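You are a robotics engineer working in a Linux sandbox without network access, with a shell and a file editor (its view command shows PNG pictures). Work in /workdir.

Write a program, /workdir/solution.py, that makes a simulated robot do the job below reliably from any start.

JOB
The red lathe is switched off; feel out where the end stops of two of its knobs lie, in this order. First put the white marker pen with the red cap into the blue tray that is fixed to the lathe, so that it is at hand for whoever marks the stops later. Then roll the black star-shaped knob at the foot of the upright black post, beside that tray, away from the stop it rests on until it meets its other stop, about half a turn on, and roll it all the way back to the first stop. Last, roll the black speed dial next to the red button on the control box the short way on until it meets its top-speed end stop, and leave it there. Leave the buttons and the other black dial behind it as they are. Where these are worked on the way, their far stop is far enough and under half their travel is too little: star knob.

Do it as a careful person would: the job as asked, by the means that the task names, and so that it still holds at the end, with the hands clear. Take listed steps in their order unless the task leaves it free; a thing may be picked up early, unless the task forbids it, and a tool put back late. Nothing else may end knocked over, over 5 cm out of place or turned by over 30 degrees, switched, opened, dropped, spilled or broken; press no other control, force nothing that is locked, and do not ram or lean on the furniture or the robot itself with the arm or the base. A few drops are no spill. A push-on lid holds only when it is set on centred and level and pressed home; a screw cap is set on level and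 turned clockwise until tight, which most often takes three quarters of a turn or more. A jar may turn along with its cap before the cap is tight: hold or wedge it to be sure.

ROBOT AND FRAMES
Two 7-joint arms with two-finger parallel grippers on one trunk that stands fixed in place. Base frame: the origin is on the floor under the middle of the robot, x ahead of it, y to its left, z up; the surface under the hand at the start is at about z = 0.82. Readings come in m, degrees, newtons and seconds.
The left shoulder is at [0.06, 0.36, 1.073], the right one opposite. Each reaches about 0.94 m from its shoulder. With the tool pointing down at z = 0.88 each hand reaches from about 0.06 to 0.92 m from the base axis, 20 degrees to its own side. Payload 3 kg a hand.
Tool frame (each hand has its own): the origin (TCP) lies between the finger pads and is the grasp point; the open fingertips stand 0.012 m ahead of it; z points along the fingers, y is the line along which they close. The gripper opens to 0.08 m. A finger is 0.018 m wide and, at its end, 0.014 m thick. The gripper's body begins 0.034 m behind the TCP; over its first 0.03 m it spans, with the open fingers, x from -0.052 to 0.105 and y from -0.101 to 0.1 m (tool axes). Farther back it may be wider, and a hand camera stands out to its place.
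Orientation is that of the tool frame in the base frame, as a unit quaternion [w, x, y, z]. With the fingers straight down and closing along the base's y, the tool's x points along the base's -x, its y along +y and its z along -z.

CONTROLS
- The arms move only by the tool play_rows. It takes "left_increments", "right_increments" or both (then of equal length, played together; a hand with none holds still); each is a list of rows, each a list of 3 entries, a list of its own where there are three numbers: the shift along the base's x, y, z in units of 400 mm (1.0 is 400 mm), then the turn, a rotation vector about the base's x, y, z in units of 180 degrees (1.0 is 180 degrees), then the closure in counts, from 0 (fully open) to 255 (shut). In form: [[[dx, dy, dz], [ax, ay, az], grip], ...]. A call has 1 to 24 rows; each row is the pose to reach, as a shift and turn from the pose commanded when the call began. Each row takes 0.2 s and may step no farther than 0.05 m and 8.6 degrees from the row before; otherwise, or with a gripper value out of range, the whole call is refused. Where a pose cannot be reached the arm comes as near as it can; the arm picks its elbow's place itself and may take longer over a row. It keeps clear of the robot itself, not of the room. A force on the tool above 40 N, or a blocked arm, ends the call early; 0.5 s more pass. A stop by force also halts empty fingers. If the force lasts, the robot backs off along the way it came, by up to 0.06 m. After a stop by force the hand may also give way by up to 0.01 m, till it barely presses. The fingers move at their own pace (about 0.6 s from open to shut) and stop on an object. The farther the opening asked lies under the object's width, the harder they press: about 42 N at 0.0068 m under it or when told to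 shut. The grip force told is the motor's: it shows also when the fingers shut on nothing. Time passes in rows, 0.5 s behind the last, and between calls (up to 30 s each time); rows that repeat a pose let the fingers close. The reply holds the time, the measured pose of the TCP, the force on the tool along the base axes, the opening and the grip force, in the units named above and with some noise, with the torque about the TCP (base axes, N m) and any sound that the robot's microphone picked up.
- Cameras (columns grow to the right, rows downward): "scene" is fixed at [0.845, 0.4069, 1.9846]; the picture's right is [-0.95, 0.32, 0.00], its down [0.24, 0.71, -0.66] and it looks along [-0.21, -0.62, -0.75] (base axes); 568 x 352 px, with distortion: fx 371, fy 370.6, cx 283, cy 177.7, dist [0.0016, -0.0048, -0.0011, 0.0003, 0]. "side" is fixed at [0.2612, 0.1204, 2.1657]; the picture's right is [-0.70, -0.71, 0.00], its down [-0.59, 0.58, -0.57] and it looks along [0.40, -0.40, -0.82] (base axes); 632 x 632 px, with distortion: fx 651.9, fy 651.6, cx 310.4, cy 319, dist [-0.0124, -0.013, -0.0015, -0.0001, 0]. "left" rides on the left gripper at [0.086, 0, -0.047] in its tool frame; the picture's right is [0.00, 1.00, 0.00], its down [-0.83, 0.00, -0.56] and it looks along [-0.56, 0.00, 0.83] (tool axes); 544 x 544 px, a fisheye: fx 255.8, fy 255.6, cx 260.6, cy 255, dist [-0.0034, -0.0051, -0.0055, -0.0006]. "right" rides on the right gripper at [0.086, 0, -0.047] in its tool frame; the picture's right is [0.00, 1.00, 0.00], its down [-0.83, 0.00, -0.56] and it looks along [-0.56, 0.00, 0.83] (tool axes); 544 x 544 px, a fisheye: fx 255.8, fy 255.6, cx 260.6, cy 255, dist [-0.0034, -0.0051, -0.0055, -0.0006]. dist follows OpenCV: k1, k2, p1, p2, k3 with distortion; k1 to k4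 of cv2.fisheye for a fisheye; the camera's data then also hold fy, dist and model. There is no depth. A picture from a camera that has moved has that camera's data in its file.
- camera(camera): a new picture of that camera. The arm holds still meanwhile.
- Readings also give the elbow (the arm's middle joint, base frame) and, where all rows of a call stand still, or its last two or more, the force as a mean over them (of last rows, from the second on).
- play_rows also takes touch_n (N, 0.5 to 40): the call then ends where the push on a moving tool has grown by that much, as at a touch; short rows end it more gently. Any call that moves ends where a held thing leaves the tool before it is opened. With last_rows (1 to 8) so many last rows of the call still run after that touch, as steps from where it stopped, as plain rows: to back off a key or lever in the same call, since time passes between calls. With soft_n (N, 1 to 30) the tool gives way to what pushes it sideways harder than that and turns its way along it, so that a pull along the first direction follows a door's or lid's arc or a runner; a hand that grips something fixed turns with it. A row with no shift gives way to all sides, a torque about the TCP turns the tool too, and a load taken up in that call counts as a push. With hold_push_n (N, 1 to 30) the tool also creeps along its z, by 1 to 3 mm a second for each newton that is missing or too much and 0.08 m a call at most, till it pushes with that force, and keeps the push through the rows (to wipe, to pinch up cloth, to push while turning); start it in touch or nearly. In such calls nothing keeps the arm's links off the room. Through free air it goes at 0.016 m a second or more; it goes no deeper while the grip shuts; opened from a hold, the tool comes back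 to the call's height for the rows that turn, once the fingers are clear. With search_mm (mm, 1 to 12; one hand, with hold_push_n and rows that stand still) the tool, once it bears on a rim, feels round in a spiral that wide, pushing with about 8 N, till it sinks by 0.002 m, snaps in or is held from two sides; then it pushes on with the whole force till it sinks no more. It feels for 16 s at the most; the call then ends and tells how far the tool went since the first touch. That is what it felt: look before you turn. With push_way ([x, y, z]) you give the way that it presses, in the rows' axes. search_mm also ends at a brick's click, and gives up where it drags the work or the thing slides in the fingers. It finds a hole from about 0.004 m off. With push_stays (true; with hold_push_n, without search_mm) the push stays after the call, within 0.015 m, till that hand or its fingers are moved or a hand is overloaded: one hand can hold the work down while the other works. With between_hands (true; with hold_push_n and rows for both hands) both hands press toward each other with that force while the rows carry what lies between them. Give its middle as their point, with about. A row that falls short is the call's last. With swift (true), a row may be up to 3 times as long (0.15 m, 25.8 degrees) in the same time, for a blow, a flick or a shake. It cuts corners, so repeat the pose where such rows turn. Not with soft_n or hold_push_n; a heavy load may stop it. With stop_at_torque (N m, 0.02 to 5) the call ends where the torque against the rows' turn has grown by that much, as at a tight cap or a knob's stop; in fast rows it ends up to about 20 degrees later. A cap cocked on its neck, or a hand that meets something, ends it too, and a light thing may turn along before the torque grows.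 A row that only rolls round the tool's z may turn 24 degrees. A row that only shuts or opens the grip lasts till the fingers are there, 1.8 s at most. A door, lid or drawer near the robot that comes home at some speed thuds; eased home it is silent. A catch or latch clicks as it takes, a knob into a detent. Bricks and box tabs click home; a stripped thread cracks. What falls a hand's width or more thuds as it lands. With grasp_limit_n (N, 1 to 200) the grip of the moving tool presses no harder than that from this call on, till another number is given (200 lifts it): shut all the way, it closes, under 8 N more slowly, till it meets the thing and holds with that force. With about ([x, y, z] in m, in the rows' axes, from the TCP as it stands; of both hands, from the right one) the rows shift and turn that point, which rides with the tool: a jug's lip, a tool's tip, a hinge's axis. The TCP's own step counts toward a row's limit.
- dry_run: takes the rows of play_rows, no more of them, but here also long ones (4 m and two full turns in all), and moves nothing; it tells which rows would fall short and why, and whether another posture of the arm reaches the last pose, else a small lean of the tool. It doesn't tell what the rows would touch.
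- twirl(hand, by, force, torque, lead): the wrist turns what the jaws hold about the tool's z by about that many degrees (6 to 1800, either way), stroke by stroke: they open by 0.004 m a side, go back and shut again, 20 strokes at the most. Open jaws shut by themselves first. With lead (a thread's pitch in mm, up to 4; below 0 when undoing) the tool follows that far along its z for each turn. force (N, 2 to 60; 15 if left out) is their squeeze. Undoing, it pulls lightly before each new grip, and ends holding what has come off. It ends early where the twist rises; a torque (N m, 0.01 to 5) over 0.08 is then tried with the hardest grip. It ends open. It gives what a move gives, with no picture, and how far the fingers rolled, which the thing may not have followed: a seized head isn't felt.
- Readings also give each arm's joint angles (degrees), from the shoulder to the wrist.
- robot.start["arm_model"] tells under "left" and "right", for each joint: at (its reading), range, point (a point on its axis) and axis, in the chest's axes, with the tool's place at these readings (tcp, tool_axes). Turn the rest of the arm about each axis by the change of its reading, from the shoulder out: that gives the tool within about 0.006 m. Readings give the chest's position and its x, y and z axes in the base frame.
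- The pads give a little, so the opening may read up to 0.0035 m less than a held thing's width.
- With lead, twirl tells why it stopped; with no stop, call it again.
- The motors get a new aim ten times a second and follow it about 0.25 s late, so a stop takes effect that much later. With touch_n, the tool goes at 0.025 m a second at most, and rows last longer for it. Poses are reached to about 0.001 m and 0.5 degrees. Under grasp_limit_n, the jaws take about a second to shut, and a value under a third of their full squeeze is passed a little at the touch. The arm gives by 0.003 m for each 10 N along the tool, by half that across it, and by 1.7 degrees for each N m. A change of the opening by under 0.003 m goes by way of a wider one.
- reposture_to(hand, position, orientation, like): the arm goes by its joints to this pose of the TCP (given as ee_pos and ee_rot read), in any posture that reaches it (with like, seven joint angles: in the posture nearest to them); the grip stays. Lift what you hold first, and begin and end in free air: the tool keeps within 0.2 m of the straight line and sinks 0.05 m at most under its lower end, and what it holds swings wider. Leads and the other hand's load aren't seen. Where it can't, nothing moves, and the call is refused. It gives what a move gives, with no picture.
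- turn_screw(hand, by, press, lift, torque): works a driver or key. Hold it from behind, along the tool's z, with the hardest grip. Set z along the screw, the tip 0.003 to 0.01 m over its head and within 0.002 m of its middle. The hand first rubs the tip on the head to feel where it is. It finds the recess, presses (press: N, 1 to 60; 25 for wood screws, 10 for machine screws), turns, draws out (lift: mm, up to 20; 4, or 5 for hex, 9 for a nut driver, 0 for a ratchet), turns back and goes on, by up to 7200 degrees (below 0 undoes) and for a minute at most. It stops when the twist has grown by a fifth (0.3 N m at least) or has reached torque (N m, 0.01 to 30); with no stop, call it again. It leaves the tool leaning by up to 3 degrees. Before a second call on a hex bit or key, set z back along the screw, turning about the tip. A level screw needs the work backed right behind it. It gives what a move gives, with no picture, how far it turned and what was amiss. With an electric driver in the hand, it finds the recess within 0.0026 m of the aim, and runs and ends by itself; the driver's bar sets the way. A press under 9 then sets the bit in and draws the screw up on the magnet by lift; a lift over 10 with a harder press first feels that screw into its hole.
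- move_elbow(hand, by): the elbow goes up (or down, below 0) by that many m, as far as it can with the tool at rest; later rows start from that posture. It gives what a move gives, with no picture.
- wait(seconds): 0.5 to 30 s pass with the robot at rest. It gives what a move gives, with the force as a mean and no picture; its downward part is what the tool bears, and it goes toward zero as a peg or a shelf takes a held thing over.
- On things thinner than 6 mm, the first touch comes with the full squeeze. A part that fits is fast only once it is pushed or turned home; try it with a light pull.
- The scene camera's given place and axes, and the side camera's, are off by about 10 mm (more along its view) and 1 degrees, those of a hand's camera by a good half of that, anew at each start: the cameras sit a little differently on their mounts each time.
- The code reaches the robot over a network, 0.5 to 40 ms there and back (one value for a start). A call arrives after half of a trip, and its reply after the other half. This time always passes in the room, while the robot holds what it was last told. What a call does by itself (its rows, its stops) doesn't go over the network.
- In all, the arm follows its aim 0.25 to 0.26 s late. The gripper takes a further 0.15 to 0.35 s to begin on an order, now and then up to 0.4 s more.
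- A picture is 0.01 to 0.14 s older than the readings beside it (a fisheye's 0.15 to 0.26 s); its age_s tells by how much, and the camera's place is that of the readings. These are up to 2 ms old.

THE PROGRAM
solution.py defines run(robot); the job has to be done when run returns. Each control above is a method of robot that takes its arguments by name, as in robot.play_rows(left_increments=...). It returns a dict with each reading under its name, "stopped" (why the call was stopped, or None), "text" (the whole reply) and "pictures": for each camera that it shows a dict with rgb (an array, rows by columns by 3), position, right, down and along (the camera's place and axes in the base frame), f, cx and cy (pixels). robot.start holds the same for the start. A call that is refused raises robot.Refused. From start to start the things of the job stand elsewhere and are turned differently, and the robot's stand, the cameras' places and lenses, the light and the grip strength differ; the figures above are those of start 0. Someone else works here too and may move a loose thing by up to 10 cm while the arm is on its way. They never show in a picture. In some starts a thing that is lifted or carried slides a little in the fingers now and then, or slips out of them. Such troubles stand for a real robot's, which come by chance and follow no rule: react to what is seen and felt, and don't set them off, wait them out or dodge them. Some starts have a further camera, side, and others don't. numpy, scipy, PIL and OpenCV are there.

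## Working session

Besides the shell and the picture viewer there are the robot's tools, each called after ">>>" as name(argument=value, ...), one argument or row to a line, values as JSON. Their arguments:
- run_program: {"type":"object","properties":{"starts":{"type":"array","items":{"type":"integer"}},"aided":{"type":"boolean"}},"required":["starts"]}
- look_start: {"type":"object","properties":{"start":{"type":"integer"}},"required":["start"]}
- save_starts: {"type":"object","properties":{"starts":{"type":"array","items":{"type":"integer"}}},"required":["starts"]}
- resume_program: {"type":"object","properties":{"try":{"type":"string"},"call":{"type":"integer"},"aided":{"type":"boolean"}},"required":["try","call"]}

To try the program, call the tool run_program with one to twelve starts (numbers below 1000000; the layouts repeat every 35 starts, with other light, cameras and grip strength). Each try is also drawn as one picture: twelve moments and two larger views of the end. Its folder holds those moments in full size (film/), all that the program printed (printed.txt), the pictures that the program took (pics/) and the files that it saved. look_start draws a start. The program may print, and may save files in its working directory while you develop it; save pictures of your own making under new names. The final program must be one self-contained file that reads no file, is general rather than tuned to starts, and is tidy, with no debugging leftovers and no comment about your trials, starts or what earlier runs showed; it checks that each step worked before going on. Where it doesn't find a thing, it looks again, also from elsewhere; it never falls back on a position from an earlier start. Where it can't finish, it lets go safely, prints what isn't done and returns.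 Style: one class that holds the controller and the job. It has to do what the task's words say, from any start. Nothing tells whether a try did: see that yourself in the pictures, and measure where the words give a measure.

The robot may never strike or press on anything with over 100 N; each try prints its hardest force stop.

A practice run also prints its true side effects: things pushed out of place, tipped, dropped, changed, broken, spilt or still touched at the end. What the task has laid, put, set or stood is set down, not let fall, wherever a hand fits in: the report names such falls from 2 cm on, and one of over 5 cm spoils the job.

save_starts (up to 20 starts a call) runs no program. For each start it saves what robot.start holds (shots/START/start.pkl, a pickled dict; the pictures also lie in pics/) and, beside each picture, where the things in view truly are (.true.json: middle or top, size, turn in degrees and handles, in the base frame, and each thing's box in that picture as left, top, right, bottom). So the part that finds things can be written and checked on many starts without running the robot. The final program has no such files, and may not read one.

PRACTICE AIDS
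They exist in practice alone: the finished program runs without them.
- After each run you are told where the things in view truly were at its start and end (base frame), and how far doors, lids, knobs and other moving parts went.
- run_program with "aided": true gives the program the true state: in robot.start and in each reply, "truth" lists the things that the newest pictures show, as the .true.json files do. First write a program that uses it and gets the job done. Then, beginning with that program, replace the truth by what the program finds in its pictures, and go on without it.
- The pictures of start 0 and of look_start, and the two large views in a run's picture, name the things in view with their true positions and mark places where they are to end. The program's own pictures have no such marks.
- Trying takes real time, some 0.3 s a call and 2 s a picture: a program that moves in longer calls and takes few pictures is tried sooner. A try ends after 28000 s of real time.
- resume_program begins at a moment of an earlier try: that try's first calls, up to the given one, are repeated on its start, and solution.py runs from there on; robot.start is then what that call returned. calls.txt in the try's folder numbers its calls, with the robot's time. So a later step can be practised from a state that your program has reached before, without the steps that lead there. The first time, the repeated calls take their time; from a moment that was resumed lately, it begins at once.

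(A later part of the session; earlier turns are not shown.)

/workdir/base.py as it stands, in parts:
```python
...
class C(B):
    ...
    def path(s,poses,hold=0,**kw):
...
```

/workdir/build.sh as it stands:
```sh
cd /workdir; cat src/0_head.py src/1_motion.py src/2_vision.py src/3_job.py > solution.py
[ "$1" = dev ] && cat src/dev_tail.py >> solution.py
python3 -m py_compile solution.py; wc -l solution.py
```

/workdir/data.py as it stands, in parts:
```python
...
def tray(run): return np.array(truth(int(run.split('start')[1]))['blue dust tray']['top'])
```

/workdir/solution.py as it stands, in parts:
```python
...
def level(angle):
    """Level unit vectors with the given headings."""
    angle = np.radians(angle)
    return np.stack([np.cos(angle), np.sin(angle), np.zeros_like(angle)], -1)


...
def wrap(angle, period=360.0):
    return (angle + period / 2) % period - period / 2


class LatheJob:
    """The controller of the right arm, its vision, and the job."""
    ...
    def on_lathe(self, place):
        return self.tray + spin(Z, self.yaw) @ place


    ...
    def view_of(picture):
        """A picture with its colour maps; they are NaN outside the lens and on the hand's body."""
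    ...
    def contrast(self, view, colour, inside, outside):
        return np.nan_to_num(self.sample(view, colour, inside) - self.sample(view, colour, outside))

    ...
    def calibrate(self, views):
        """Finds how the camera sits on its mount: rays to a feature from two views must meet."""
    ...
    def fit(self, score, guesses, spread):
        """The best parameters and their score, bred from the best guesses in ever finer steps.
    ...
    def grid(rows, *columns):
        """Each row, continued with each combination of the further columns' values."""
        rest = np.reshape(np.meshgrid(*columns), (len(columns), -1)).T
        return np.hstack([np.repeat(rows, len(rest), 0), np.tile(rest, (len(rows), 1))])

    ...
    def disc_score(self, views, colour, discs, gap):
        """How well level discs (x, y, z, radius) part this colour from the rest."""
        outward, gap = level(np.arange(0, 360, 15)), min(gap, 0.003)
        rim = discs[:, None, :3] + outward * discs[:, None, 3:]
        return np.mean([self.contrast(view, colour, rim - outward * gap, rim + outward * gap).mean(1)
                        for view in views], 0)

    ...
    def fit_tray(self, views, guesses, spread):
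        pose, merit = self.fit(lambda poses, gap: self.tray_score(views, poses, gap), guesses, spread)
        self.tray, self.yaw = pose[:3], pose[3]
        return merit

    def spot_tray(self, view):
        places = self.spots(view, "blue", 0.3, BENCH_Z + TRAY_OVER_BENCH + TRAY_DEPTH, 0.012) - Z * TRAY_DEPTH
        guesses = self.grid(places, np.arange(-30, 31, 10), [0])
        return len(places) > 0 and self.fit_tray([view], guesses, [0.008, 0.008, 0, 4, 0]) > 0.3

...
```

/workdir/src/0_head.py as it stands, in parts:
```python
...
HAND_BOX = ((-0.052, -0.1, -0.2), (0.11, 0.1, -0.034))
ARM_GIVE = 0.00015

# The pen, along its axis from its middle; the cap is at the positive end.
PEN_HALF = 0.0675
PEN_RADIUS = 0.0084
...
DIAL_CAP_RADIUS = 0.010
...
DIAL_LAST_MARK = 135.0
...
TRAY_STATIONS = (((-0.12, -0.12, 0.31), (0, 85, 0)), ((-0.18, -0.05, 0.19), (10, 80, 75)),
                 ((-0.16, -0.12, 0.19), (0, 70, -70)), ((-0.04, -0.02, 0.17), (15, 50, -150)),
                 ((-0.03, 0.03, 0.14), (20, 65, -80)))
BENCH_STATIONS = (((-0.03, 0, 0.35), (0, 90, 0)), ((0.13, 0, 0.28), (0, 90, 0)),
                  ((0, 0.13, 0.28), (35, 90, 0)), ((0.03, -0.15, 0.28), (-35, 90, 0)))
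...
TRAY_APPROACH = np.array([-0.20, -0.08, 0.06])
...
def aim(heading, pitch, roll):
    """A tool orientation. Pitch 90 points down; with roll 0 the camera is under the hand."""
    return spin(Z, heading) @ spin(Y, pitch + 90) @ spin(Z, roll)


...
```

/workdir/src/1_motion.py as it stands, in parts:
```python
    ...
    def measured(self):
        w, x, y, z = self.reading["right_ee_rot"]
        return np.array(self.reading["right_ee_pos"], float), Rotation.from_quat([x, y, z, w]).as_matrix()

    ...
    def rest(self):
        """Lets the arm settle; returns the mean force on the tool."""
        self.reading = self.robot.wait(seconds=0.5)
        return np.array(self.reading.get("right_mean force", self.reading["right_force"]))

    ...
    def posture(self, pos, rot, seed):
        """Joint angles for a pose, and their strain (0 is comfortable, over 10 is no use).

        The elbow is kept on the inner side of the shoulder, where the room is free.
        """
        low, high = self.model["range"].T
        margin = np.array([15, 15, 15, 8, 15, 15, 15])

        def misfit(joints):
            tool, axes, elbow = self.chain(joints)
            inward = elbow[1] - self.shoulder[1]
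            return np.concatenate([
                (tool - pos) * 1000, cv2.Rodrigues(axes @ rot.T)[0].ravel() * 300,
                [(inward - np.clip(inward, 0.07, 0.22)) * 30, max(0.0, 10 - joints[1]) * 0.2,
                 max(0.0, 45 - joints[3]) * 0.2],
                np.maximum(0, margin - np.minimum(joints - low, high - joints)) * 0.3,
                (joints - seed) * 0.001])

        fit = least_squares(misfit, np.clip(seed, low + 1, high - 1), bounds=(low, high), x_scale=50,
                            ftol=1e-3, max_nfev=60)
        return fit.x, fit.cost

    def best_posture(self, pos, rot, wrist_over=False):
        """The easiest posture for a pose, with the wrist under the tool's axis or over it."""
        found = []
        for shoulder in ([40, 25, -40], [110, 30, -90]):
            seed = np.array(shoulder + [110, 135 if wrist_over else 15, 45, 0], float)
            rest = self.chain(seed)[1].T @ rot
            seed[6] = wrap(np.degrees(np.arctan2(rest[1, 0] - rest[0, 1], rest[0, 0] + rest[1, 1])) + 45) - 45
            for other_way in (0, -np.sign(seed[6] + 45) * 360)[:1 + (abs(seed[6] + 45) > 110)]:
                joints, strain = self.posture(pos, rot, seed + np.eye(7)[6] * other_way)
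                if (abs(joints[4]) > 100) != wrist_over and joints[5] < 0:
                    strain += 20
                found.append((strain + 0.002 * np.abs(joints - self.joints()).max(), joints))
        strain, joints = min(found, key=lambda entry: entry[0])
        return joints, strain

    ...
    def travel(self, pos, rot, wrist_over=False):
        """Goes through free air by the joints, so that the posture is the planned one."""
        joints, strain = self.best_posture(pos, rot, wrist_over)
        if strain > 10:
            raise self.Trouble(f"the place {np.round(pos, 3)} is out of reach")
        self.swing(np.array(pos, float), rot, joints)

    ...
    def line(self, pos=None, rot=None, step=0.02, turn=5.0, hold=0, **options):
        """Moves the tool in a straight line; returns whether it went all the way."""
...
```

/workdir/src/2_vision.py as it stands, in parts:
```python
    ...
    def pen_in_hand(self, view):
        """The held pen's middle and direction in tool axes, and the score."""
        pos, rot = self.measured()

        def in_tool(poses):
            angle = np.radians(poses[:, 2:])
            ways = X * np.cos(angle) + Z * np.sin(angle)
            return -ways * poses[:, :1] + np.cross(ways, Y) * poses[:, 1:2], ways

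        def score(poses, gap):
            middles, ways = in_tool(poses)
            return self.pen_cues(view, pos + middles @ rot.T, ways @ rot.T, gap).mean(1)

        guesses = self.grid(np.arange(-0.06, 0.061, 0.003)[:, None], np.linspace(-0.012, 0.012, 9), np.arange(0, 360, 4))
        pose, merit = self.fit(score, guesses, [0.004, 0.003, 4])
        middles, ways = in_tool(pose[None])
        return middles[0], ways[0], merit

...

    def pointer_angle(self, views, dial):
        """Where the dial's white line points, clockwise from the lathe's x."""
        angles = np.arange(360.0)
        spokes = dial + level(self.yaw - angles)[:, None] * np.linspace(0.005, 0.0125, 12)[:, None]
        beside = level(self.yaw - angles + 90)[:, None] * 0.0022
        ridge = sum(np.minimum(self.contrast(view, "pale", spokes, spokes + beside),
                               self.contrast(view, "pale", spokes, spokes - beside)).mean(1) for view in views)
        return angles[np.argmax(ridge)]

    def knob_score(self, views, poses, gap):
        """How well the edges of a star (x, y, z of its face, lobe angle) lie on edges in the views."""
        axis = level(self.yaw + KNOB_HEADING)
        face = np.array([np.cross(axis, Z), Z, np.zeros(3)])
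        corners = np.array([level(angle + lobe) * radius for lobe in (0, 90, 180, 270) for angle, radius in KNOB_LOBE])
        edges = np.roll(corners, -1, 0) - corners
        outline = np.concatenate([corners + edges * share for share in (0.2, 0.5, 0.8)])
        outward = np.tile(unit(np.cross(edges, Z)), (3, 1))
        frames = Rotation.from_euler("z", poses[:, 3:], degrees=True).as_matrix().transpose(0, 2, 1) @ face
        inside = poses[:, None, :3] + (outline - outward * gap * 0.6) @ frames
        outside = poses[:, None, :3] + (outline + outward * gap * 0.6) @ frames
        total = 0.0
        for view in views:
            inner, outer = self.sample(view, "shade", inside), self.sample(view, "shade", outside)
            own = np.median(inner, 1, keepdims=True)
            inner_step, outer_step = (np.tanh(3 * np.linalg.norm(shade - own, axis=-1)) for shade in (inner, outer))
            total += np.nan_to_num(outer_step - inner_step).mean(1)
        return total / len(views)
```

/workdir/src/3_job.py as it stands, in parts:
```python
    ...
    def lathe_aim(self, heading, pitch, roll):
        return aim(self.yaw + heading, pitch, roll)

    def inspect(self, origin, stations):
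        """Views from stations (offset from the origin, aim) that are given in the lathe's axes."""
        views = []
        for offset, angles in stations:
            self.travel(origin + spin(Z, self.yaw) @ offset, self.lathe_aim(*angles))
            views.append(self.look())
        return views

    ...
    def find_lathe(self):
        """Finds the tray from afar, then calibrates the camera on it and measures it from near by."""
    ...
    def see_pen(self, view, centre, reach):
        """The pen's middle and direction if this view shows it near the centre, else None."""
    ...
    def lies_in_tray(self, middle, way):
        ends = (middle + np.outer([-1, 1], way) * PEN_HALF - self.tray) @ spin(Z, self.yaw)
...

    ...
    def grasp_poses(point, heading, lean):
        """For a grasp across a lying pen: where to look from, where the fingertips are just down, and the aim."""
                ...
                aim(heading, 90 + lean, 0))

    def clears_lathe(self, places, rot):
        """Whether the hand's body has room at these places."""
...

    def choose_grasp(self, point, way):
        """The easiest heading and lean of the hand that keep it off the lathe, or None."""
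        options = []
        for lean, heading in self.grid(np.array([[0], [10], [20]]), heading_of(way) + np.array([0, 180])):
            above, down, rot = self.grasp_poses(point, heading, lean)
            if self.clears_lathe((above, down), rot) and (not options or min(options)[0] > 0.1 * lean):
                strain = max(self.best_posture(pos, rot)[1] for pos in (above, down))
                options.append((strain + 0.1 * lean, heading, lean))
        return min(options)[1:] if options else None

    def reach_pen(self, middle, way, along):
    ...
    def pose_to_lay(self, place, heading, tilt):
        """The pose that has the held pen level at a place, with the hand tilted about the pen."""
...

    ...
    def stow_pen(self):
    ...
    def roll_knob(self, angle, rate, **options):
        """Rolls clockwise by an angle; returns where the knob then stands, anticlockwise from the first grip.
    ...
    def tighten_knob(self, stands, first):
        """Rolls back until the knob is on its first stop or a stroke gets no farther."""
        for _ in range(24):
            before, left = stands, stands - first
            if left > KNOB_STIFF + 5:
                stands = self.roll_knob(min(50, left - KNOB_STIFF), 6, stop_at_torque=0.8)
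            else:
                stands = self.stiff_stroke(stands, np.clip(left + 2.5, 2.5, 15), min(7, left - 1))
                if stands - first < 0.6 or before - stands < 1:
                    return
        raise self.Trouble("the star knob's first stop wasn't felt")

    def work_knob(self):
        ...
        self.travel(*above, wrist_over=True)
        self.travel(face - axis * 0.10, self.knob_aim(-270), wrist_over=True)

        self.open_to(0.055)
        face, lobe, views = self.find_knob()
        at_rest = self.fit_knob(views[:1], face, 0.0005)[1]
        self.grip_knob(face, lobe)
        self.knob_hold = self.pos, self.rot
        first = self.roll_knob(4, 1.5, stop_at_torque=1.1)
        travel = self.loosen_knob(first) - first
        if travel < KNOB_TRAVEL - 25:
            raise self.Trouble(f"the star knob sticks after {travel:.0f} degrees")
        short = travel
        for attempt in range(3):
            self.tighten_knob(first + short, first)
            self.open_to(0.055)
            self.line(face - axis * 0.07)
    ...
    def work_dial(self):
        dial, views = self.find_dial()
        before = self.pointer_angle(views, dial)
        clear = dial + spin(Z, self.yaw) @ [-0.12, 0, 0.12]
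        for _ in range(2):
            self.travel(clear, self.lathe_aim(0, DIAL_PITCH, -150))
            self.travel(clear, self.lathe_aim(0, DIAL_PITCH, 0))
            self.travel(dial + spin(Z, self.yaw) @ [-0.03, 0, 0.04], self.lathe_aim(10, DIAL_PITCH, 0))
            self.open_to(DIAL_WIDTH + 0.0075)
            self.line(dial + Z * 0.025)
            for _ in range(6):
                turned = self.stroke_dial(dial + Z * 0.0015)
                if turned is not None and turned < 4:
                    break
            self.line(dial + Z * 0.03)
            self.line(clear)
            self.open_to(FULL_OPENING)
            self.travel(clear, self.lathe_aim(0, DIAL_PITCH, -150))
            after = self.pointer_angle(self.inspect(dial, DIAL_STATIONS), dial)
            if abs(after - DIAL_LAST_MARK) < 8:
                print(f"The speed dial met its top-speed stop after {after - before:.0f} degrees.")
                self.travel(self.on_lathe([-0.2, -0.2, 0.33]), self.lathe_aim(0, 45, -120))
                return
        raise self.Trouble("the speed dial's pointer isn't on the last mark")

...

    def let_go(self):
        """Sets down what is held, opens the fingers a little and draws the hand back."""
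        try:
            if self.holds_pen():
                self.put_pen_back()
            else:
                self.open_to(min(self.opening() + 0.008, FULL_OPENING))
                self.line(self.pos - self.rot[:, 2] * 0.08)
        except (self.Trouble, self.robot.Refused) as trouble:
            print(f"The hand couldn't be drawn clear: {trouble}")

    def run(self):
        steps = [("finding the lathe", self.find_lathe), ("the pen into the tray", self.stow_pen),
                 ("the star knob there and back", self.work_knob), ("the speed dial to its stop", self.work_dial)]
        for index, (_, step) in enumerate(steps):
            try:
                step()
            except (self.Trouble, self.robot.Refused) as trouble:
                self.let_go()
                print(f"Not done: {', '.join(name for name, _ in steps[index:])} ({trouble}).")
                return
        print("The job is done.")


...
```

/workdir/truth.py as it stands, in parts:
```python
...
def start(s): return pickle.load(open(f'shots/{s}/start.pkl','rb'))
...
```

View /workdir/v/dial1001.png

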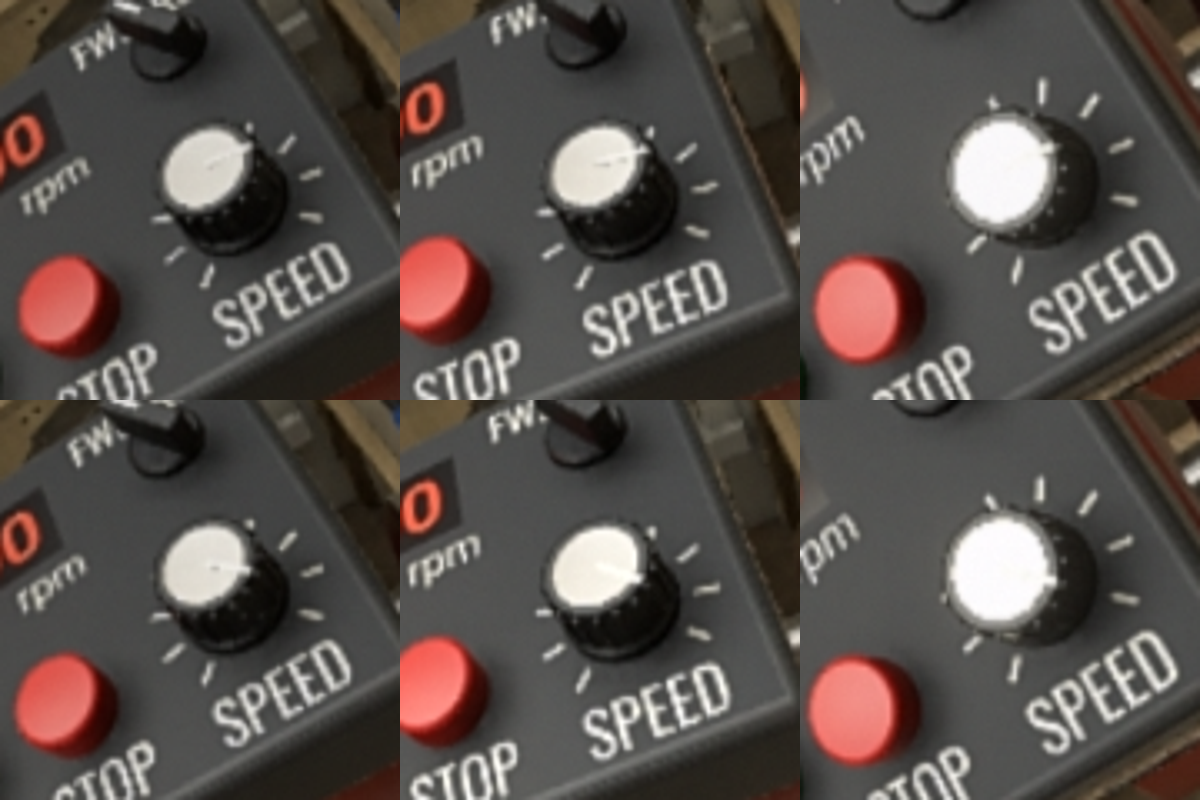

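```bash
cd /workdir; cat > /tmp/dialdata.py <<'EOF'
import sys,glob,json,pickle,os,numpy as np
from PIL import Image
sys.path.insert(0,'/workdir')
import solution as S
class R: pass
def load(f):
    c=json.load(open(f[:-4]+'.json')); c['rgb']=np.array(Image.open(f).convert('RGB')); return c
def prep(d):
    r=R(); r.start=pickle.load(open('/workdir/shots/0/start.pkl','rb')); j=S.LatheJob(r)
    fs=[f for f in sorted(glob.glob(d+'/pics/*right.png')) if not os.path.basename(f).startswith('000')]
    V=[j.view_of(load(f)) for f in fs]
    j.calibrate(V[:5]); j.spot_tray(V[0]); j.fit_tray(V[:5],np.array([[*j.tray,j.yaw,0]]),[0.012,0.012,0.012,3,0.001])
    j.calibrate(V[-10:-7]); j.calibrate(V[-6:-3])
    views=V[-6:-3]; e=j.on_lathe(S.DIAL_TOP)
    places=e+j.grid(np.linspace(-0.02,0.02,17)[:,None],np.linspace(-0.02,0.02,17),[0])
    cap,merit=j.fit(lambda discs,gap:j.disc_score(views,'pale',discs,gap),j.grid(places,[0.01]),[0.004,0.004,0.004,0.0004])
    keep=lambda v:{k:v[k] for k in ('position','axes','f','fy','cx','cy','dist','pale')}
    return dict(mount=j.mount,yaw=j.yaw,cap=cap,merit=merit,before=[keep(v) for v in views],after=[keep(v) for v in V[-3:]])
if __name__=='__main__':
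  for d in sys.argv[1:]:
    o='/tmp/dial_'+os.path.basename(d)+'.pkl'
    if os.path.exists(o): continue
    x=prep(d); pickle.dump(x,open(o,'wb')); print(d,x['cap'].round(4),round(float(x['merit']),2),round(x['yaw'],1),flush=True)
EOF
(python3 /tmp/dialdata.py runs/027_start* & python3 /tmp/dialdata.py runs/021_start* ; wait)
```

```text
runs/021_start10 [ 0.9224 -0.3974  1.2254  0.0101] 1.36 -0.2
runs/027_start1001 [ 0.9222 -0.3974  1.2253  0.0102] 1.25 -0.4
runs/021_start11 [ 0.9222 -0.3974  1.2255  0.0101] 1.26 -0.3
runs/027_start1002 [ 0.9221 -0.3979  1.2264  0.0103] 1.16 -0.2
runs/021_start14 [ 0.9225 -0.4477  1.2259  0.0101] 1.28 -0.2
runs/027_start1003 [ 0.9228 -0.3972  1.2254  0.0102] 1.21 0.1
runs/021_start2 [ 0.9224 -0.3973  1.2253  0.0102] 1.23 -0.5
runs/027_start1004 [ 0.922  -0.3978  1.2265  0.01  ] 1.26 -0.3
runs/021_start4 [ 0.9228 -0.397   1.2253  0.0102] 1.27 -0.1
runs/027_start1005 [ 0.9229 -0.3966  1.2251  0.0101] 1.23 0.0
runs/021_start6 [ 0.9226 -0.3975  1.2256  0.0102] 1.26 -0.3
runs/027_start1006 [ 0.9224 -0.4472  1.225   0.0101] 1.26 -0.5
runs/021_start7 [ 0.9224 -0.3973  1.2258  0.0101] 1.33 -0.2
runs/027_start1007 [ 0.9226 -0.3975  1.2263  0.01  ] 1.3 -0.1
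runs/021_start8 [ 0.9235 -0.3971  1.2246  0.0102] 1.21 0.0
runs/027_start1008 [ 0.9229 -0.4469  1.2252  0.0101] 1.29 -0.1
runs/027_start1009 [ 0.9225 -0.3973  1.226   0.0101] 1.27 -0.1
runs/027_start1010 [ 0.9227 -0.3973  1.226   0.0101] 1.29 -0.1
```

```bash
cd /workdir; cat > /tmp/dialtest.py <<'EOF'
import sys,glob,pickle,numpy as np
sys.path.insert(0,'/workdir')
import solution as S
from solution import level
class R: pass
r=R(); r.start=pickle.load(open('/workdir/shots/0/start.pkl','rb')); j=S.LatheJob(r)
A=np.arange(360.0)
def old(views,dial):
    spokes = dial + level(j.yaw - A)[:, None] * np.linspace(0.005, 0.0125, 12)[:, None]
    beside = level(j.yaw - A + 90)[:, None] * 0.0022
    return sum(np.minimum(j.contrast(v,"pale",spokes,spokes+beside),j.contrast(v,"pale",spokes,spokes-beside)).mean(1) for v in views)
def arc(r0,r1,da,clip):
    def f(views,dial):
        rad=np.linspace(r0,r1,8)[:,None]
        P=lambda d: dial+level(j.yaw-A+d)[:,None]*rad
        out=0
        for v in views:
            c=np.minimum(j.contrast(v,"pale",P(0),P(da)),j.contrast(v,"pale",P(0),P(-da)))
            out=out+(np.maximum(c,0) if clip else c).mean(1)
        return out
    return f
M={'old':old,'a1':arc(.005,.0125,12,0),'a2':arc(.0105,.0125,12,0),'a3':arc(.009,.0125,12,1),'a4':arc(.010,.012,12,1),'a5':arc(.006,.012,12,1),'a6':arc(.0105,.012,15,0)}
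res={k:[] for k in M}
for f in sorted(glob.glob('/tmp/dial_*.pkl')):
    x=pickle.load(open(f,'rb')); j.mount=x['mount']; j.yaw=x['yaw']
    for key,t in (('before',100),('after',135)):
        for k,m in M.items():
            p=m(x[key],x['cap'][:3]); near=abs(S.wrap(A-t))<12
            res[k].append((A[p.argmax()]-t,p[near].max(),p[~near].max()))
for k,v in res.items():
    v=np.array(v); print(k,'err',v[:,0].min(),v[:,0].max(),'mean',v[:,0].mean().round(1),'min peak',v[:,1].min().round(2),'max rival',v[:,2].max().round(2),'worst ratio',(v[:,2]/v[:,1]).max().round(2))
EOF
python3 /tmp/dialtest.py
```

```text
old err -5.0 60.0 mean -0.6 min peak 0.5 max rival 0.54 worst ratio 1.0
a1 err -5.0 60.0 mean 0.7 min peak 0.26 max rival 0.36 worst ratio 1.25
a2 err -4.0 61.0 mean 5.6 min peak 0.62 max rival 1.19 worst ratio 1.4
a3 err -5.0 0.0 mean -2.4 min peak 0.71 max rival 0.73 worst ratio 0.77
a4 err -5.0 0.0 mean -2.4 min peak 0.9 max rival 0.81 worst ratio 0.58
a5 err -6.0 0.0 mean -2.9 min peak 0.43 max rival 0.35 worst ratio 0.58
a6 err -4.0 0.0 mean -1.2 min peak 0.83 max rival 0.59 worst ratio 0.56
```

```bash
cd /workdir; sed -i "s/^M=.*/M={f'{r0}-{r1} {da} {c}':arc(r0,r1,da,c) for r0,r1 in ((.004,.0115),(.006,.0115),(.006,.012),(.0095,.0115),(.010,.0115),(.010,.012),(.0105,.0115)) for da in (12,16,20) for c in (0,1)}/" /tmp/dialtest.py; python3 /tmp/dialtest.py | sort -k16 -n | awk '{print}' | sort -t' ' -k18,18n | head -50 | awk '$NF<0.56'
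```

```text
0.004-0.0115 12 0 err -6.0 -1.0 mean -3.3 min peak 0.34 max rival 0.15 worst ratio 0.36
0.004-0.0115 12 1 err -5.0 -1.0 mean -3.2 min peak 0.34 max rival 0.2 worst ratio 0.4
0.004-0.0115 16 0 err -6.0 0.0 mean -2.7 min peak 0.34 max rival 0.17 worst ratio 0.42
0.004-0.0115 16 1 err -5.0 0.0 mean -2.5 min peak 0.34 max rival 0.23 worst ratio 0.5
0.004-0.0115 20 0 err -6.0 -1.0 mean -3.5 min peak 0.31 max rival 0.24 worst ratio 0.53
0.004-0.0115 20 1 err -5.0 -1.0 mean -3.3 min peak 0.33 max rival 0.29 worst ratio 0.52
0.006-0.0115 12 0 err -5.0 -1.0 mean -3.3 min peak 0.45 max rival 0.17 worst ratio 0.27
0.006-0.0115 12 1 err -5.0 -1.0 mean -3.2 min peak 0.45 max rival 0.22 worst ratio 0.32
0.006-0.0115 16 0 err -5.0 -1.0 mean -2.8 min peak 0.46 max rival 0.24 worst ratio 0.39
0.006-0.0115 16 1 err -5.0 -1.0 mean -2.7 min peak 0.46 max rival 0.3 worst ratio 0.46
0.006-0.0115 20 0 err -5.0 -1.0 mean -3.2 min peak 0.43 max rival 0.3 worst ratio 0.52
0.006-0.0115 20 1 err -5.0 -1.0 mean -3.2 min peak 0.44 max rival 0.34 worst ratio 0.53
0.006-0.012 16 0 err -5.0 0.0 mean -2.2 min peak 0.38 max rival 0.16 worst ratio 0.34
0.006-0.012 16 1 err -6.0 0.0 mean -2.6 min peak 0.45 max rival 0.28 worst ratio 0.49
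0.006-0.012 20 0 err -6.0 -1.0 mean -3.2 min peak 0.34 max rival 0.3 worst ratio 0.53
0.006-0.012 20 1 err -5.0 -1.0 mean -3.2 min peak 0.43 max rival 0.35 worst ratio 0.53
0.0095-0.0115 12 0 err -5.0 0.0 mean -3.1 min peak 0.98 max rival 0.37 worst ratio 0.23
0.0095-0.0115 12 1 err -5.0 0.0 mean -3.1 min peak 0.98 max rival 0.42 worst ratio 0.26
0.0095-0.0115 16 0 err -5.0 0.0 mean -2.5 min peak 1.01 max rival 0.5 worst ratio 0.33
0.0095-0.0115 16 1 err -5.0 0.0 mean -2.5 min peak 1.01 max rival 0.58 worst ratio 0.38
0.0095-0.0115 20 0 err -5.0 0.0 mean -2.7 min peak 0.94 max rival 0.68 worst ratio 0.51
0.0095-0.0115 20 1 err -5.0 0.0 mean -2.7 min peak 0.95 max rival 0.68 worst ratio 0.51
0.01-0.0115 12 0 err -5.0 0.0 mean -2.9 min peak 1.04 max rival 0.51 worst ratio 0.31
0.01-0.0115 12 1 err -5.0 0.0 mean -2.9 min peak 1.04 max rival 0.53 worst ratio 0.31
0.01-0.0115 16 0 err -5.0 0.0 mean -2.2 min peak 1.04 max rival 0.48 worst ratio 0.29
0.01-0.0115 16 1 err -5.0 0.0 mean -2.2 min peak 1.04 max rival 0.59 worst ratio 0.36
0.01-0.0115 20 0 err -5.0 0.0 mean -2.6 min peak 0.94 max rival 0.74 worst ratio 0.51
0.01-0.0115 20 1 err -5.0 0.0 mean -2.6 min peak 0.95 max rival 0.74 worst ratio 0.51
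0.01-0.012 16 0 err -4.0 0.0 mean -1.5 min peak 0.85 max rival 0.34 worst ratio 0.29
0.01-0.012 16 1 err -4.0 0.0 mean -1.7 min peak 0.87 max rival 0.46 worst ratio 0.35
0.01-0.012 20 0 err -5.0 0.0 mean -2.5 min peak 0.67 max rival 0.6 worst ratio 0.53
0.01-0.012 20 1 err -5.0 0.0 mean -2.5 min peak 0.78 max rival 0.62 worst ratio 0.52
0.0105-0.0115 12 0 err -5.0 0.0 mean -2.6 min peak 1.04 max rival 0.7 worst ratio 0.42
0.0105-0.0115 12 1 err -5.0 0.0 mean -2.6 min peak 1.04 max rival 0.7 worst ratio 0.42
0.0105-0.0115 16 0 err -4.0 0.0 mean -1.7 min peak 0.99 max rival 0.41 worst ratio 0.25
0.0105-0.0115 16 1 err -4.0 0.0 mean -1.7 min peak 0.99 max rival 0.54 worst ratio 0.33
0.0105-0.0115 20 0 err -4.0 0.0 mean -2.5 min peak 0.84 max rival 0.73 worst ratio 0.52
0.0105-0.0115 20 1 err -4.0 0.0 mean -2.4 min peak 0.85 max rival 0.73 worst ratio 0.52
```

```bash
cd /workdir; python3 - <<'EOF'
p='src/2_vision.py'; s=open(p).read()
a=s.index('    def pointer_angle'); b=s.index('    def knob_score')
s=s[:a]+'''    def pointer_angle(self, views, dial):
        """Where the dial's white line crosses the dark rim round its cap, clockwise from the lathe's x."""
        angles = np.arange(360.0)
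        radii = DIAL_CAP_RADIUS + np.linspace(-0.0005, 0.0017, 8)[:, None]
        spokes, *beside = (dial + level(self.yaw - angles + turn)[:, None] * radii for turn in (0, -14, 14))
        ridge = sum(np.min([self.contrast(view, "pale", spokes, side) for side in beside], 0).mean(1)
                    for view in views)
        return angles[np.argmax(ridge)]

'''+s[b:]
s=s.replace('''        guesses = self.grid(np.arange(-0.06, 0.061, 0.003)[:, None], np.linspace(-0.012, 0.012, 9), np.arange(0, 360, 4))
''','''        alongs = np.arange(-0.06, 0.061, 0.003)[:, None]
        guesses = self.grid(alongs, np.linspace(-0.012, 0.012, 9), np.arange(0, 360, 4))
''')
open(p,'w').write(s)
p='src/3_job.py'; s=open(p).read()
s=s.replace("abs(after - DIAL_LAST_MARK) < 8","abs(after - DIAL_LAST_MARK) < 10")
open(p,'w').write(s)
EOF
sh build.sh; cat > /tmp/dt2.py <<'EOF'
exec(open('/tmp/dialtest.py').read().split("def old")[0])
e=[]
for f in sorted(glob.glob('/tmp/dial_*.pkl')):
    x=pickle.load(open(f,'rb')); j.mount=x['mount']; j.yaw=x['yaw']
    e.append((j.pointer_angle(x['before'],x['cap'][:3]),j.pointer_angle(x['after'],x['cap'][:3])))
print(np.array(e).T)
EOF
python3 /tmp/dt2.py; sed -n '60,135p' runs/027_start1006/calls.txt | cut -c1-170
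```

```text
947 solution.py
[[ 97.  97.  97.  95.  97.  96.  97.  96.  96.  96.  97.  97.  96.  96.
   97.  96.  97.  97.]
 [135. 134. 134. 134. 134. 133. 134. 134. 133. 134. 133. 134. 134. 132.
  135. 133. 134. 134.]]
60 98.1 s camera
61 102.2 s play_rows
62 103.3 s wait
63 103.3 s camera
64 107.7 s play_rows
65 108.6 s play_rows
66 110.2 s play_rows
67 112.2 s play_rows
68 113.2 s wait
69 113.9 s play_rows
70 115.2 s play_rows
71 116.2 s wait
72 119.2 s play_rows
73 120.2 s wait
74 123.1 s play_rows
75 124.1 s wait
76 126.7 s play_rows
77 127.7 s wait
78 130.0 s play_rows
79 131.1 s wait
80 133.4 s play_rows
81 134.4 s wait
82 135.1 s play_rows
83 136.5 s play_rows
84 137.5 s wait
85 141.0 s play_rows
86 142.0 s wait
87 142.9 s play_rows
88 143.9 s wait
89 144.9 s play_rows
90 145.9 s wait
91 148.3 s play_rows
92 149.3 s wait
93 151.6 s play_rows
94 152.7 s wait
95 155.1 s play_rows
96 156.1 s wait
97 159.4 s play_rows
98 160.4 s wait
99 161.1 s play_rows
100 164.1 s play_rows
101 165.1 s wait
102 166.2 s play_rows
103 167.2 s wait
104 168.0 s play_rows
105 170.1 s play_rows
106 173.7 s play_rows
107 174.7 s wait
108 174.8 s camera
109 176.1 s play_rows
110 178.3 s reposture_to
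111 181.4 s reposture_to
112 184.4 s reposture_to
113 185.4 s wait
114 185.4 s camera
115 186.8 s reposture_to
116 187.8 s wait
117 187.9 s camera
118 190.5 s reposture_to
119 191.6 s wait
120 191.6 s camera
121 197.1 s reposture_to
122 201.6 s reposture_to
123 203.5 s reposture_to
124 205.0 s play_rows
125 206.8 s play_rows
126 208.4 s play_rows
127 210.6 s play_rows
128 211.6 s wait
129 214.9 s play_rows
130 216.4 s play_rows
131 219.1 s play_rows
132 221.2 s play_rows
133 222.3 s wait
134 225.1 s play_rows
135 226.7 s play_rows
```

```bash
cd /workdir; sh build.sh dev; cp solution.py /tmp/dev_now.py
```

```text
978 solution.py
```

>>> run_program(
  starts=[1006,1008],
  aided=true,
)

```text
start 1006: the program ran to its end; ended at 257 s after 157 calls; force stops 1, the hardest at 40 N; side effects: none; picture: runs/028_start1006/film.png
truly, at the start (base frame, m): marker pen middle [0.353, -0.323, 0.829], turned -41.0 degrees; blue dust tray top [0.798, -0.1, 0.968], turned -90.0 degrees; star knob middle [0.846, -0.272, 0.998], turned to 180.0 degrees (shut 0.0, open 180.0); speed dial middle [0.923, -0.447, 1.216], turned to 235.0 degrees (shut 0.0, open 270.0)
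truly, at the end (base frame, m): marker pen middle [0.789, -0.105, 0.977], turned -59.0 degrees; blue dust tray top [0.798, -0.1, 0.968], turned -90.0 degrees; star knob middle [0.846, -0.272, 0.998], turned to 180.0 degrees (shut 0.0, open 180.0); speed dial middle [0.923, -0.447, 1.216], turned to 270.0 degrees (shut 0.0, open 270.0); green start button middle [0.919, -0.366, 1.213], slid to -0.0 (shut 0.0, open 0.004); red stop button middle [0.919, -0.402, 1.213], slid to -0.0 (shut 0.0, open 0.004); chuck screw middle [0.916, -0.237, 1.132], turned to 853.3 degrees (shut 0.0, open 1440.0); accessory post middle [0.884, -0.25, 1.047], slid to -0.0 (shut 0.0, open 0.035); first chuck jaw middle [0.914, -0.204, 1.101], slid to 0.008 (shut 0.0, open 0.014); fourth chuck jaw middle [0.946, -0.204, 1.141], slid to 0.008 (shut 0.0, open 0.014); four-jaw chuck middle [0.95, -0.285, 1.105], turned to -0.0 degrees (shut 0.0, open 360.0); direction switch middle [0.976, -0.451, 1.215], turned to 0.0 degrees (shut 0.0, open 60.0); second chuck jaw middle [0.954, -0.204, 1.069], slid to 0.008 (shut 0.0, open 0.014); blue resin handle middle [0.95, -0.117, 1.105], turned 90.0 degrees; third chuck jaw middle [0.986, -0.204, 1.109], slid to 0.008 (shut 0.0, open 0.014)
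truly, parts that move: star knob turns from 0 (shut) to 180 (open) degrees: 180 at the start, 0 to 180 on the way, 180 at the end; speed dial turns from 0 (shut) to 270 (open) degrees: 235 at the start, 235 to 270 on the way, 270 at the end; green start button slides from 0 (shut) to 4 (open) mm: -0 at the start, -0 to -0 on the way, -0 at the end; red stop button slides from 0 (shut) to 4 (open) mm: -0 at the start, -0 to -0 on the way, -0 at the end; first chuck jaw slides from 0 (shut) to 14 (open) mm: 8 at the start, 8 to 8 on the way, 8 at the end; fourth chuck jaw slides from 0 (shut) to 14 (open) mm: 8 at the start, 8 to 8 on the way, 8 at the end; accessory post slides from 0 (shut) to 35 (open) mm: -0 at the start, -0 to -0 on the way, -0 at the end; four-jaw chuck turns from 0 (shut) to 360 (open) degrees: -0 at the start, -0 to -0 on the way, -0 at the end
The pen lies in the tray.
The star knob's stops lie 180 degrees apart; it is back on the first.
The speed dial met its top-speed stop after 38 degrees.
The job is done.

start 1008: the program ran to its end; ended at 269 s after 164 calls; force stops 0; side effects: none; picture: runs/028_start1008/film.png
truly, at the start (base frame, m): marker pen middle [0.363, -0.015, 0.829], turned 59.0 degrees; blue dust tray top [0.798, -0.1, 0.968], turned -90.0 degrees; star knob middle [0.846, -0.272, 0.998], turned to 180.0 degrees (shut 0.0, open 180.0); speed dial middle [0.923, -0.447, 1.216], turned to 235.0 degrees (shut 0.0, open 270.0)
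truly, at the end (base frame, m): marker pen middle [0.798, -0.099, 0.98], turned -58.0 degrees; blue dust tray top [0.798, -0.1, 0.968], turned -90.0 degrees; star knob middle [0.846, -0.272, 0.998], turned to 180.0 degrees (shut 0.0, open 180.0); speed dial middle [0.923, -0.447, 1.216], turned to 270.0 degrees (shut 0.0, open 270.0); green start button middle [0.919, -0.366, 1.213], slid to -0.0 (shut 0.0, open 0.004); red stop button middle [0.919, -0.402, 1.213], slid to -0.0 (shut 0.0, open 0.004); chuck screw middle [0.916, -0.237, 1.132], turned to 853.3 degrees (shut 0.0, open 1440.0); accessory post middle [0.884, -0.25, 1.047], slid to -0.0 (shut 0.0, open 0.035); first chuck jaw middle [0.914, -0.203, 1.101], slid to 0.008 (shut 0.0, open 0.014); fourth chuck jaw middle [0.946, -0.203, 1.141], slid to 0.008 (shut 0.0, open 0.014); four-jaw chuck middle [0.95, -0.285, 1.105], turned to -0.0 degrees (shut 0.0, open 360.0); direction switch middle [0.976, -0.451, 1.215], turned to 0.0 degrees (shut 0.0, open 60.0); second chuck jaw middle [0.954, -0.203, 1.069], slid to 0.008 (shut 0.0, open 0.014); blue resin handle middle [0.95, -0.117, 1.105], turned 90.0 degrees; third chuck jaw middle [0.986, -0.203, 1.109], slid to 0.008 (shut 0.0, open 0.014)
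truly, parts that move: star knob turns from 0 (shut) to 180 (open) degrees: 180 at the start, 0 to 180 on the way, 180 at the end; speed dial turns from 0 (shut) to 270 (open) degrees: 235 at the start, 235 to 270 on the way, 270 at the end; chuck screw turns from 0 (shut) to 1440 (open) degrees: 853.3 at the start, 853.3 to 853.3 on the way, 853.3 at the end; green start button slides from 0 (shut) to 4 (open) mm: -0 at the start, -0 to -0 on the way, -0 at the end; first chuck jaw slides from 0 (shut) to 14 (open) mm: 8 at the start, 8 to 8 on the way, 8 at the end; fourth chuck jaw slides from 0 (shut) to 14 (open) mm: 8 at the start, 8 to 8 on the way, 8 at the end; red stop button slides from 0 (shut) to 4 (open) mm: -0 at the start, -0 to -0 on the way, -0 at the end; accessory post slides from 0 (shut) to 35 (open) mm: -0 at the start, -0 to -0 on the way, -0 at the end
The pen lies in the tray.
The star knob's stops lie 180 degrees apart; it is back on the first.
The speed dial met its top-speed stop after 38 degrees.
The job is done.
```

```bash
cd /workdir; awk '/find_knob \(/{f=1} /tighten_knob/{print; f=0} f' runs/028_start1006/log.txt | grep -v "^[0-9]* wait" | sed -e "s/\['line', //; s/ey -[0-9.]* //; s/stopped in //" | cut -c1-230
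```

```text
  # find_knob (array([ 0.8399, -0.2763,  0.9971]), np.float64(22.63715263519347))
  # fit_knob (array([ 0.8448, -0.2766,  0.9974]), np.float64(24.61537962997759), np.float32(0.66628814))
64 play 'grip_knob'] 105.5 [0.7878, -0.3055, 0.9971] F [0.1, 0.1, -0.4] M [0.02, 0.04, -0.02] 0.0549 0.0 [180.0, 235.0]  
65 play 'grip_knob'] 106.5 [0.8176, -0.2885, 0.9969] F [-0.1, -0.1, 0.4] M [-0.01, -0.02, -0.01] 0.0549 0.0 [180.0, 235.0]  
66 play 'grip_knob'] 108.1 [0.8421, -0.2756, 0.9976] F [-0.4, 0.0, 0.8] M [0.02, -0.01, 0.0] 0.0549 0.0 [180.0, 235.0]  
67 play 'grip'] 110.0 [0.8414, -0.2746, 0.9981] F [0.3, 1.9, 1.5] M [0.22, 0.14, 0.6] 0.0316 33.2 [180.0, 235.0]  
69 play 'ease'] 111.8 [0.8414, -0.2746, 0.998] F [0.8, 3.0, 0.5] M [0.03, -0.28, -0.25] 0.0316 33.1 [180.0, 235.0]  
70 play 'roll_knob'] 113.0 [0.8414, -0.2746, 0.998] F [-0.4, 0.7, -0.2] M [-0.11, 0.09, -0.04] 0.0317 32.8 [180.0, 235.0] STOP row 3 (right hand): the force on the tool passed its limit at 40 N (the readings are from after the sto
  # roll_knob -0.1686356055982401
72 play 'roll_knob'] 116.9 [0.8415, -0.2746, 0.998] F [-0.2, -0.4, 1.2] M [0.43, 0.58, 0.27] 0.0316 33.3 [166.8, 235.0]  
  # roll_knob 13.785115415890658
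74 play 'roll_knob'] 120.9 [0.8415, -0.2747, 0.998] F [-0.2, -0.2, 1.0] M [0.24, -0.24, -0.48] 0.0316 33.4 [151.3, 235.0]  
  # roll_knob 29.045836849839418
76 play 'roll_knob'] 124.4 [0.8415, -0.2747, 0.9981] F [-1.1, -0.2, 0.7] M [0.14, 0.26, 0.29] 0.0316 33.0 [136.0, 235.0]  
  # roll_knob 44.364608171098524
78 play 'roll_knob'] 127.8 [0.8416, -0.2748, 0.9982] F [-0.3, -0.1, 1.0] M [-0.17, 0.37, 0.08] 0.0316 33.1 [85.7, 235.0]  
  # roll_knob 94.40226600681368
80 play 'roll_knob'] 131.1 [0.8415, -0.2747, 0.9983] F [0.2, -0.7, 0.5] M [0.2, -0.25, 0.45] 0.0316 33.3 [35.5, 235.0]  
  # roll_knob 144.68876776887438
82 play 'roll_knob'] 133.5 [0.8415, -0.2747, 0.9983] F [0.1, -0.1, 1.1] M [-0.08, 0.11, -0.18] 0.0316 33.4 [12.4, 235.0]  
  # roll_knob 167.71336679190313
84 play 'roll_knob'] 137.9 [0.8415, -0.2747, 0.9983] F [0.4, 0.4, -0.4] M [0.0, 0.09, 0.01] 0.0316 32.9 [0.0, 235.0] STOP row 15 (right hand): the torque grew by the amount asked; the commanded pose is now the measured one 
  # roll_knob 180.1992450946708
86 play 'roll_knob'] 139.8 [0.8415, -0.2747, 0.9983] F [-0.1, 0.7, 0.2] M [0.04, -0.02, -0.05] 0.0316 32.7 [0.0, 235.0] STOP row 2 (right hand): the torque grew by the amount asked; the commanded pose is now the measured one 
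  # roll_knob 180.1992450946708
88 play 'roll_knob'] 141.8 [0.8415, -0.2747, 0.9983] F [0.0, 0.4, 0.0] M [0.03, 0.07, -0.05] 0.0316 32.7 [0.1, 235.0] STOP row 3 (right hand): the torque grew by the amount asked; the commanded pose is now the measured one 
  # roll_knob 180.1992450946708
  # loosen_knob 180.1992450946708
90 play 'roll_knob'] 145.2 [0.8416, -0.2748, 0.9983] F [-0.7, -0.1, 0.5] M [-0.09, 0.23, 0.08] 0.0316 33.5 [49.9, 235.0]  
  # roll_knob 130.21419196575718
92 play 'roll_knob'] 148.5 [0.8416, -0.2748, 0.9981] F [-0.1, -0.2, 0.9] M [-0.23, 0.52, 0.16] 0.0316 32.9 [99.8, 235.0]  
  # roll_knob 80.2723578316496
94 play 'roll_knob'] 151.9 [0.8415, -0.2746, 0.998] F [0.6, 0.1, 0.4] M [-0.27, -0.35, -0.35] 0.0316 32.5 [149.6, 235.0]  
  # roll_knob 30.20976733176738
96 play 'roll_knob'] 156.0 [0.8415, -0.2746, 0.998] F [-0.6, 0.0, 0.0] M [-0.53, -0.35, -0.27] 0.0316 32.5 [164.0, 235.0]  
  # roll_knob 15.795149671162733
98 play 'roll_knob'] 159.8 [0.8415, -0.2746, 0.998] F [-1.5, -0.2, 0.0] M [-0.75, -0.46, -0.17] 0.0316 32.5 [178.4, 235.0]  
  # roll_knob 1.2388360498226092
100 play 'roll_knob'] 161.9 [0.8415, -0.2747, 0.9983] F [1.0, -0.1, 0.1] M [-1.09, -0.7, 0.14] 0.032 32.7 [180.0, 235.0]  
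  # roll_knob -0.8393473330163133
  # tighten_knob None
```

View /workdir/runs/027_start1006/film.png

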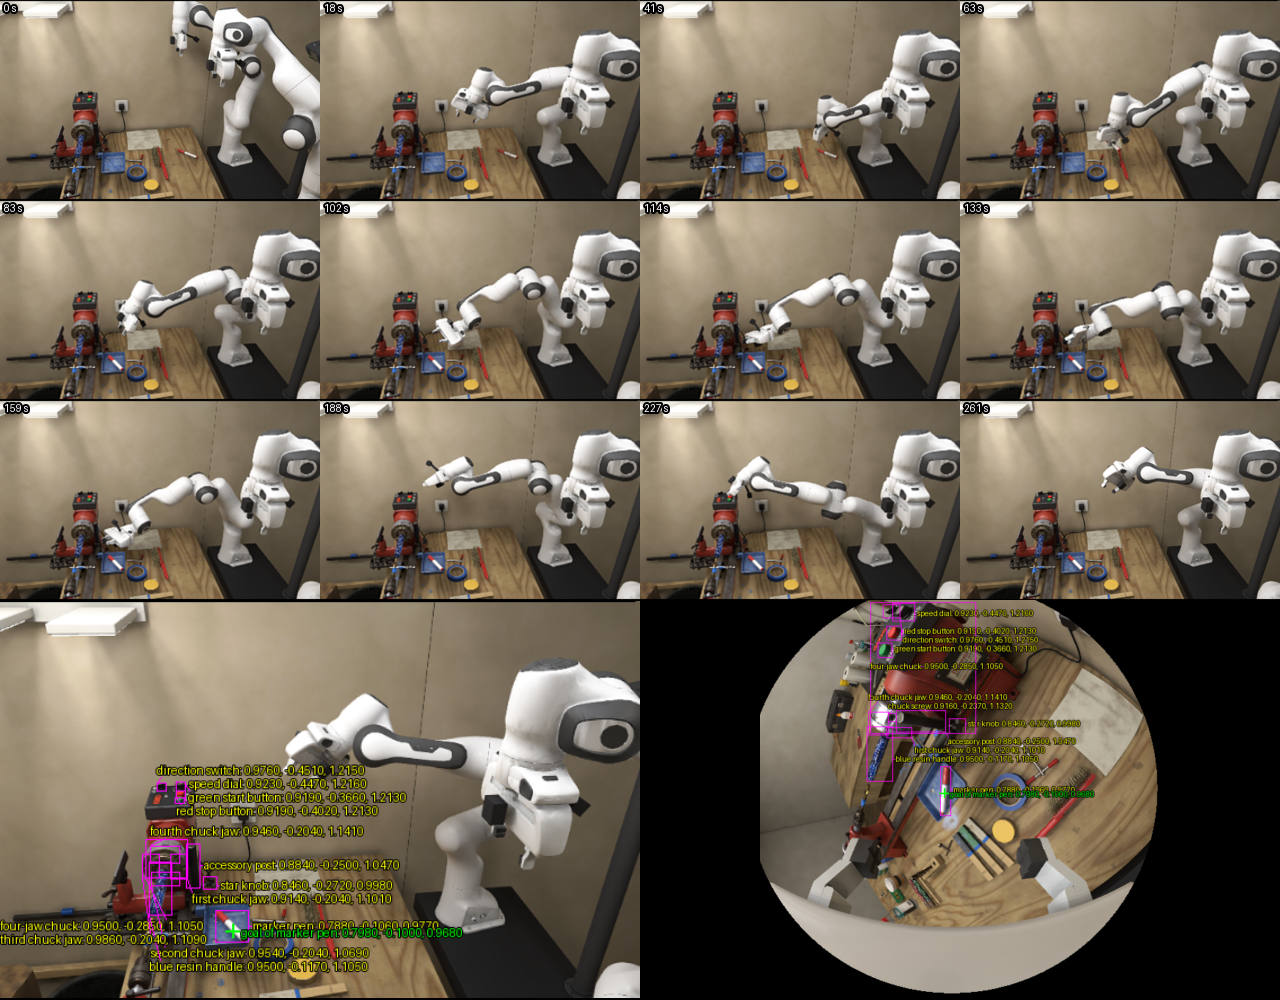

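```bash
cd /workdir; python3 - <<'EOF'
p='src/3_job.py'; s=open(p).read()
s=s.replace("first = self.roll_knob(4, 1.5, stop_at_torque=1.1)","first = self.roll_knob(3, 0.5, stop_at_torque=0.3)")
s=s.replace("if stands - first < 0.6 or","if stands - first < 0.2 or")
s=s.replace('''        """The easiest heading and lean of the hand that keep it off the lathe, or None."""
        options = []
''','''        """The easiest heading and lean of the hand that keep it off the lathe, or None."""
        best, least = None, STRAIN_LIMIT
''')
s=s.replace('''            if self.clears_lathe((above, down), rot) and (not options or min(options)[0] > 0.1 * lean):
                strain = max(self.best_posture(pos, rot)[1] for pos in (above, down))
                options.append((strain + 0.1 * lean, heading, lean))
        return min(options)[1:] if options else None
''','''            if 0.1 * lean < least and self.clears_lathe((above, down), rot):
                strain = 0.1 * lean + max(self.best_posture(pos, rot)[1] for pos in (above, down))
                if strain < least:
                    best, least = (heading, lean), strain
        return best
''')
s=s.replace('''                self.travel(self.on_lathe([-0.2, -0.2, 0.33]), self.lathe_aim(0, 45, -120))
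''','')
s=s.replace('''    def let_go(self):''','''    def finish(self):
        """Makes sure that the pen is still in the tray, and takes the hand away."""
        away = self.on_lathe([-0.2, -0.2, 0.33]), self.lathe_aim(0, 45, -120)
        self.travel(*away)
        pen = self.see_pen(self.inspect(self.tray, TRAY_STATIONS[-1:])[0], self.tray, 0.1)
        if not (pen and self.lies_in_tray(*pen)):
            self.stow_pen()
        self.travel(*away)

    def let_go(self):''')
s=s.replace('''("the speed dial to its stop", self.work_dial)]''','''("the speed dial to its stop", self.work_dial),
                 ("the last check", self.finish)]''')
open(p,'w').write(s)
p='src/1_motion.py'; s=open(p).read()
s=s.replace("if strain > 10:","if strain > STRAIN_LIMIT:").replace("their strain (0 is comfortable, over 10 is no use).","their strain (0 is comfortable).").replace("strain += 20","strain += 2 * STRAIN_LIMIT")
open(p,'w').write(s)
p='src/0_head.py'; s=open(p).read()
s=s.replace("ARM_GIVE = 0.00015\n","ARM_GIVE = 0.00015\nSTRAIN_LIMIT = 10.0\n")
open(p,'w').write(s)
EOF
cat > src/sweep.py <<'EOF'

def run(robot):
    s = LatheJob(robot); s.find_lathe()
    centre = np.array([0.45, -0.15, s.bench_z]); out = open('sweep.txt', 'w'); bad = 0
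    dy = s.tray[1] + 0.05
    for x in XS:
        for y in (-0.44, -0.3, -0.15, 0, 0.13):
            for h in range(15, 180, 30):
                if x - 0.0675 * abs(np.cos(np.radians(h))) < 0.235: continue
                m = np.array([x, y + dy * (y < -0.2), s.bench_z + PEN_RADIUS]); step = 'station'
                try:
                    s.travel(centre + BENCH_STATIONS[0][0], aim(0, 90, 0))
                    g = s.choose_grasp(m, level(h))
                    if g is None: print(x, y, h, 'NONE', file=out, flush=True); bad += 1; continue
                    above, down, rot = s.grasp_poses(m, *g); step = 'above'
                    s.travel(above, rot); step = 'down'
                    ok = s.line(down + Z * 0.022); s.rest(); p, r = s.measured(); e = np.linalg.norm(p - down - Z * 0.022); a = np.degrees(np.linalg.norm(cv2.Rodrigues(r @ rot.T)[0]))
                    ey = s.reading['right_elbow'][1]
                    s.line(down + Z * 0.06); step = 'carry'
                    s.pen_hold = np.zeros(3), g[1]
                    s.travel(s.on_lathe(TRAY_APPROACH), s.pose_to_lay(s.tray, s.yaw + 302, 12)[1])
                    bad += (not ok) or e > 0.002 or a > 1
                    print(x, y, h, np.round(g), ok, round(e * 1000, 1), round(a, 1), ey, file=out, flush=True)
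                except (s.Trouble, robot.Refused) as t:
                    print(x, y, h, g, step, 'FAIL', str(t)[:200], file=out, flush=True); bad += 1
    print('bad', bad)
XS = (0.275, 0.32, 0.5)
EOF
sh build.sh; cat src/sweep.py >> solution.py
```

```text
958 solution.py
```

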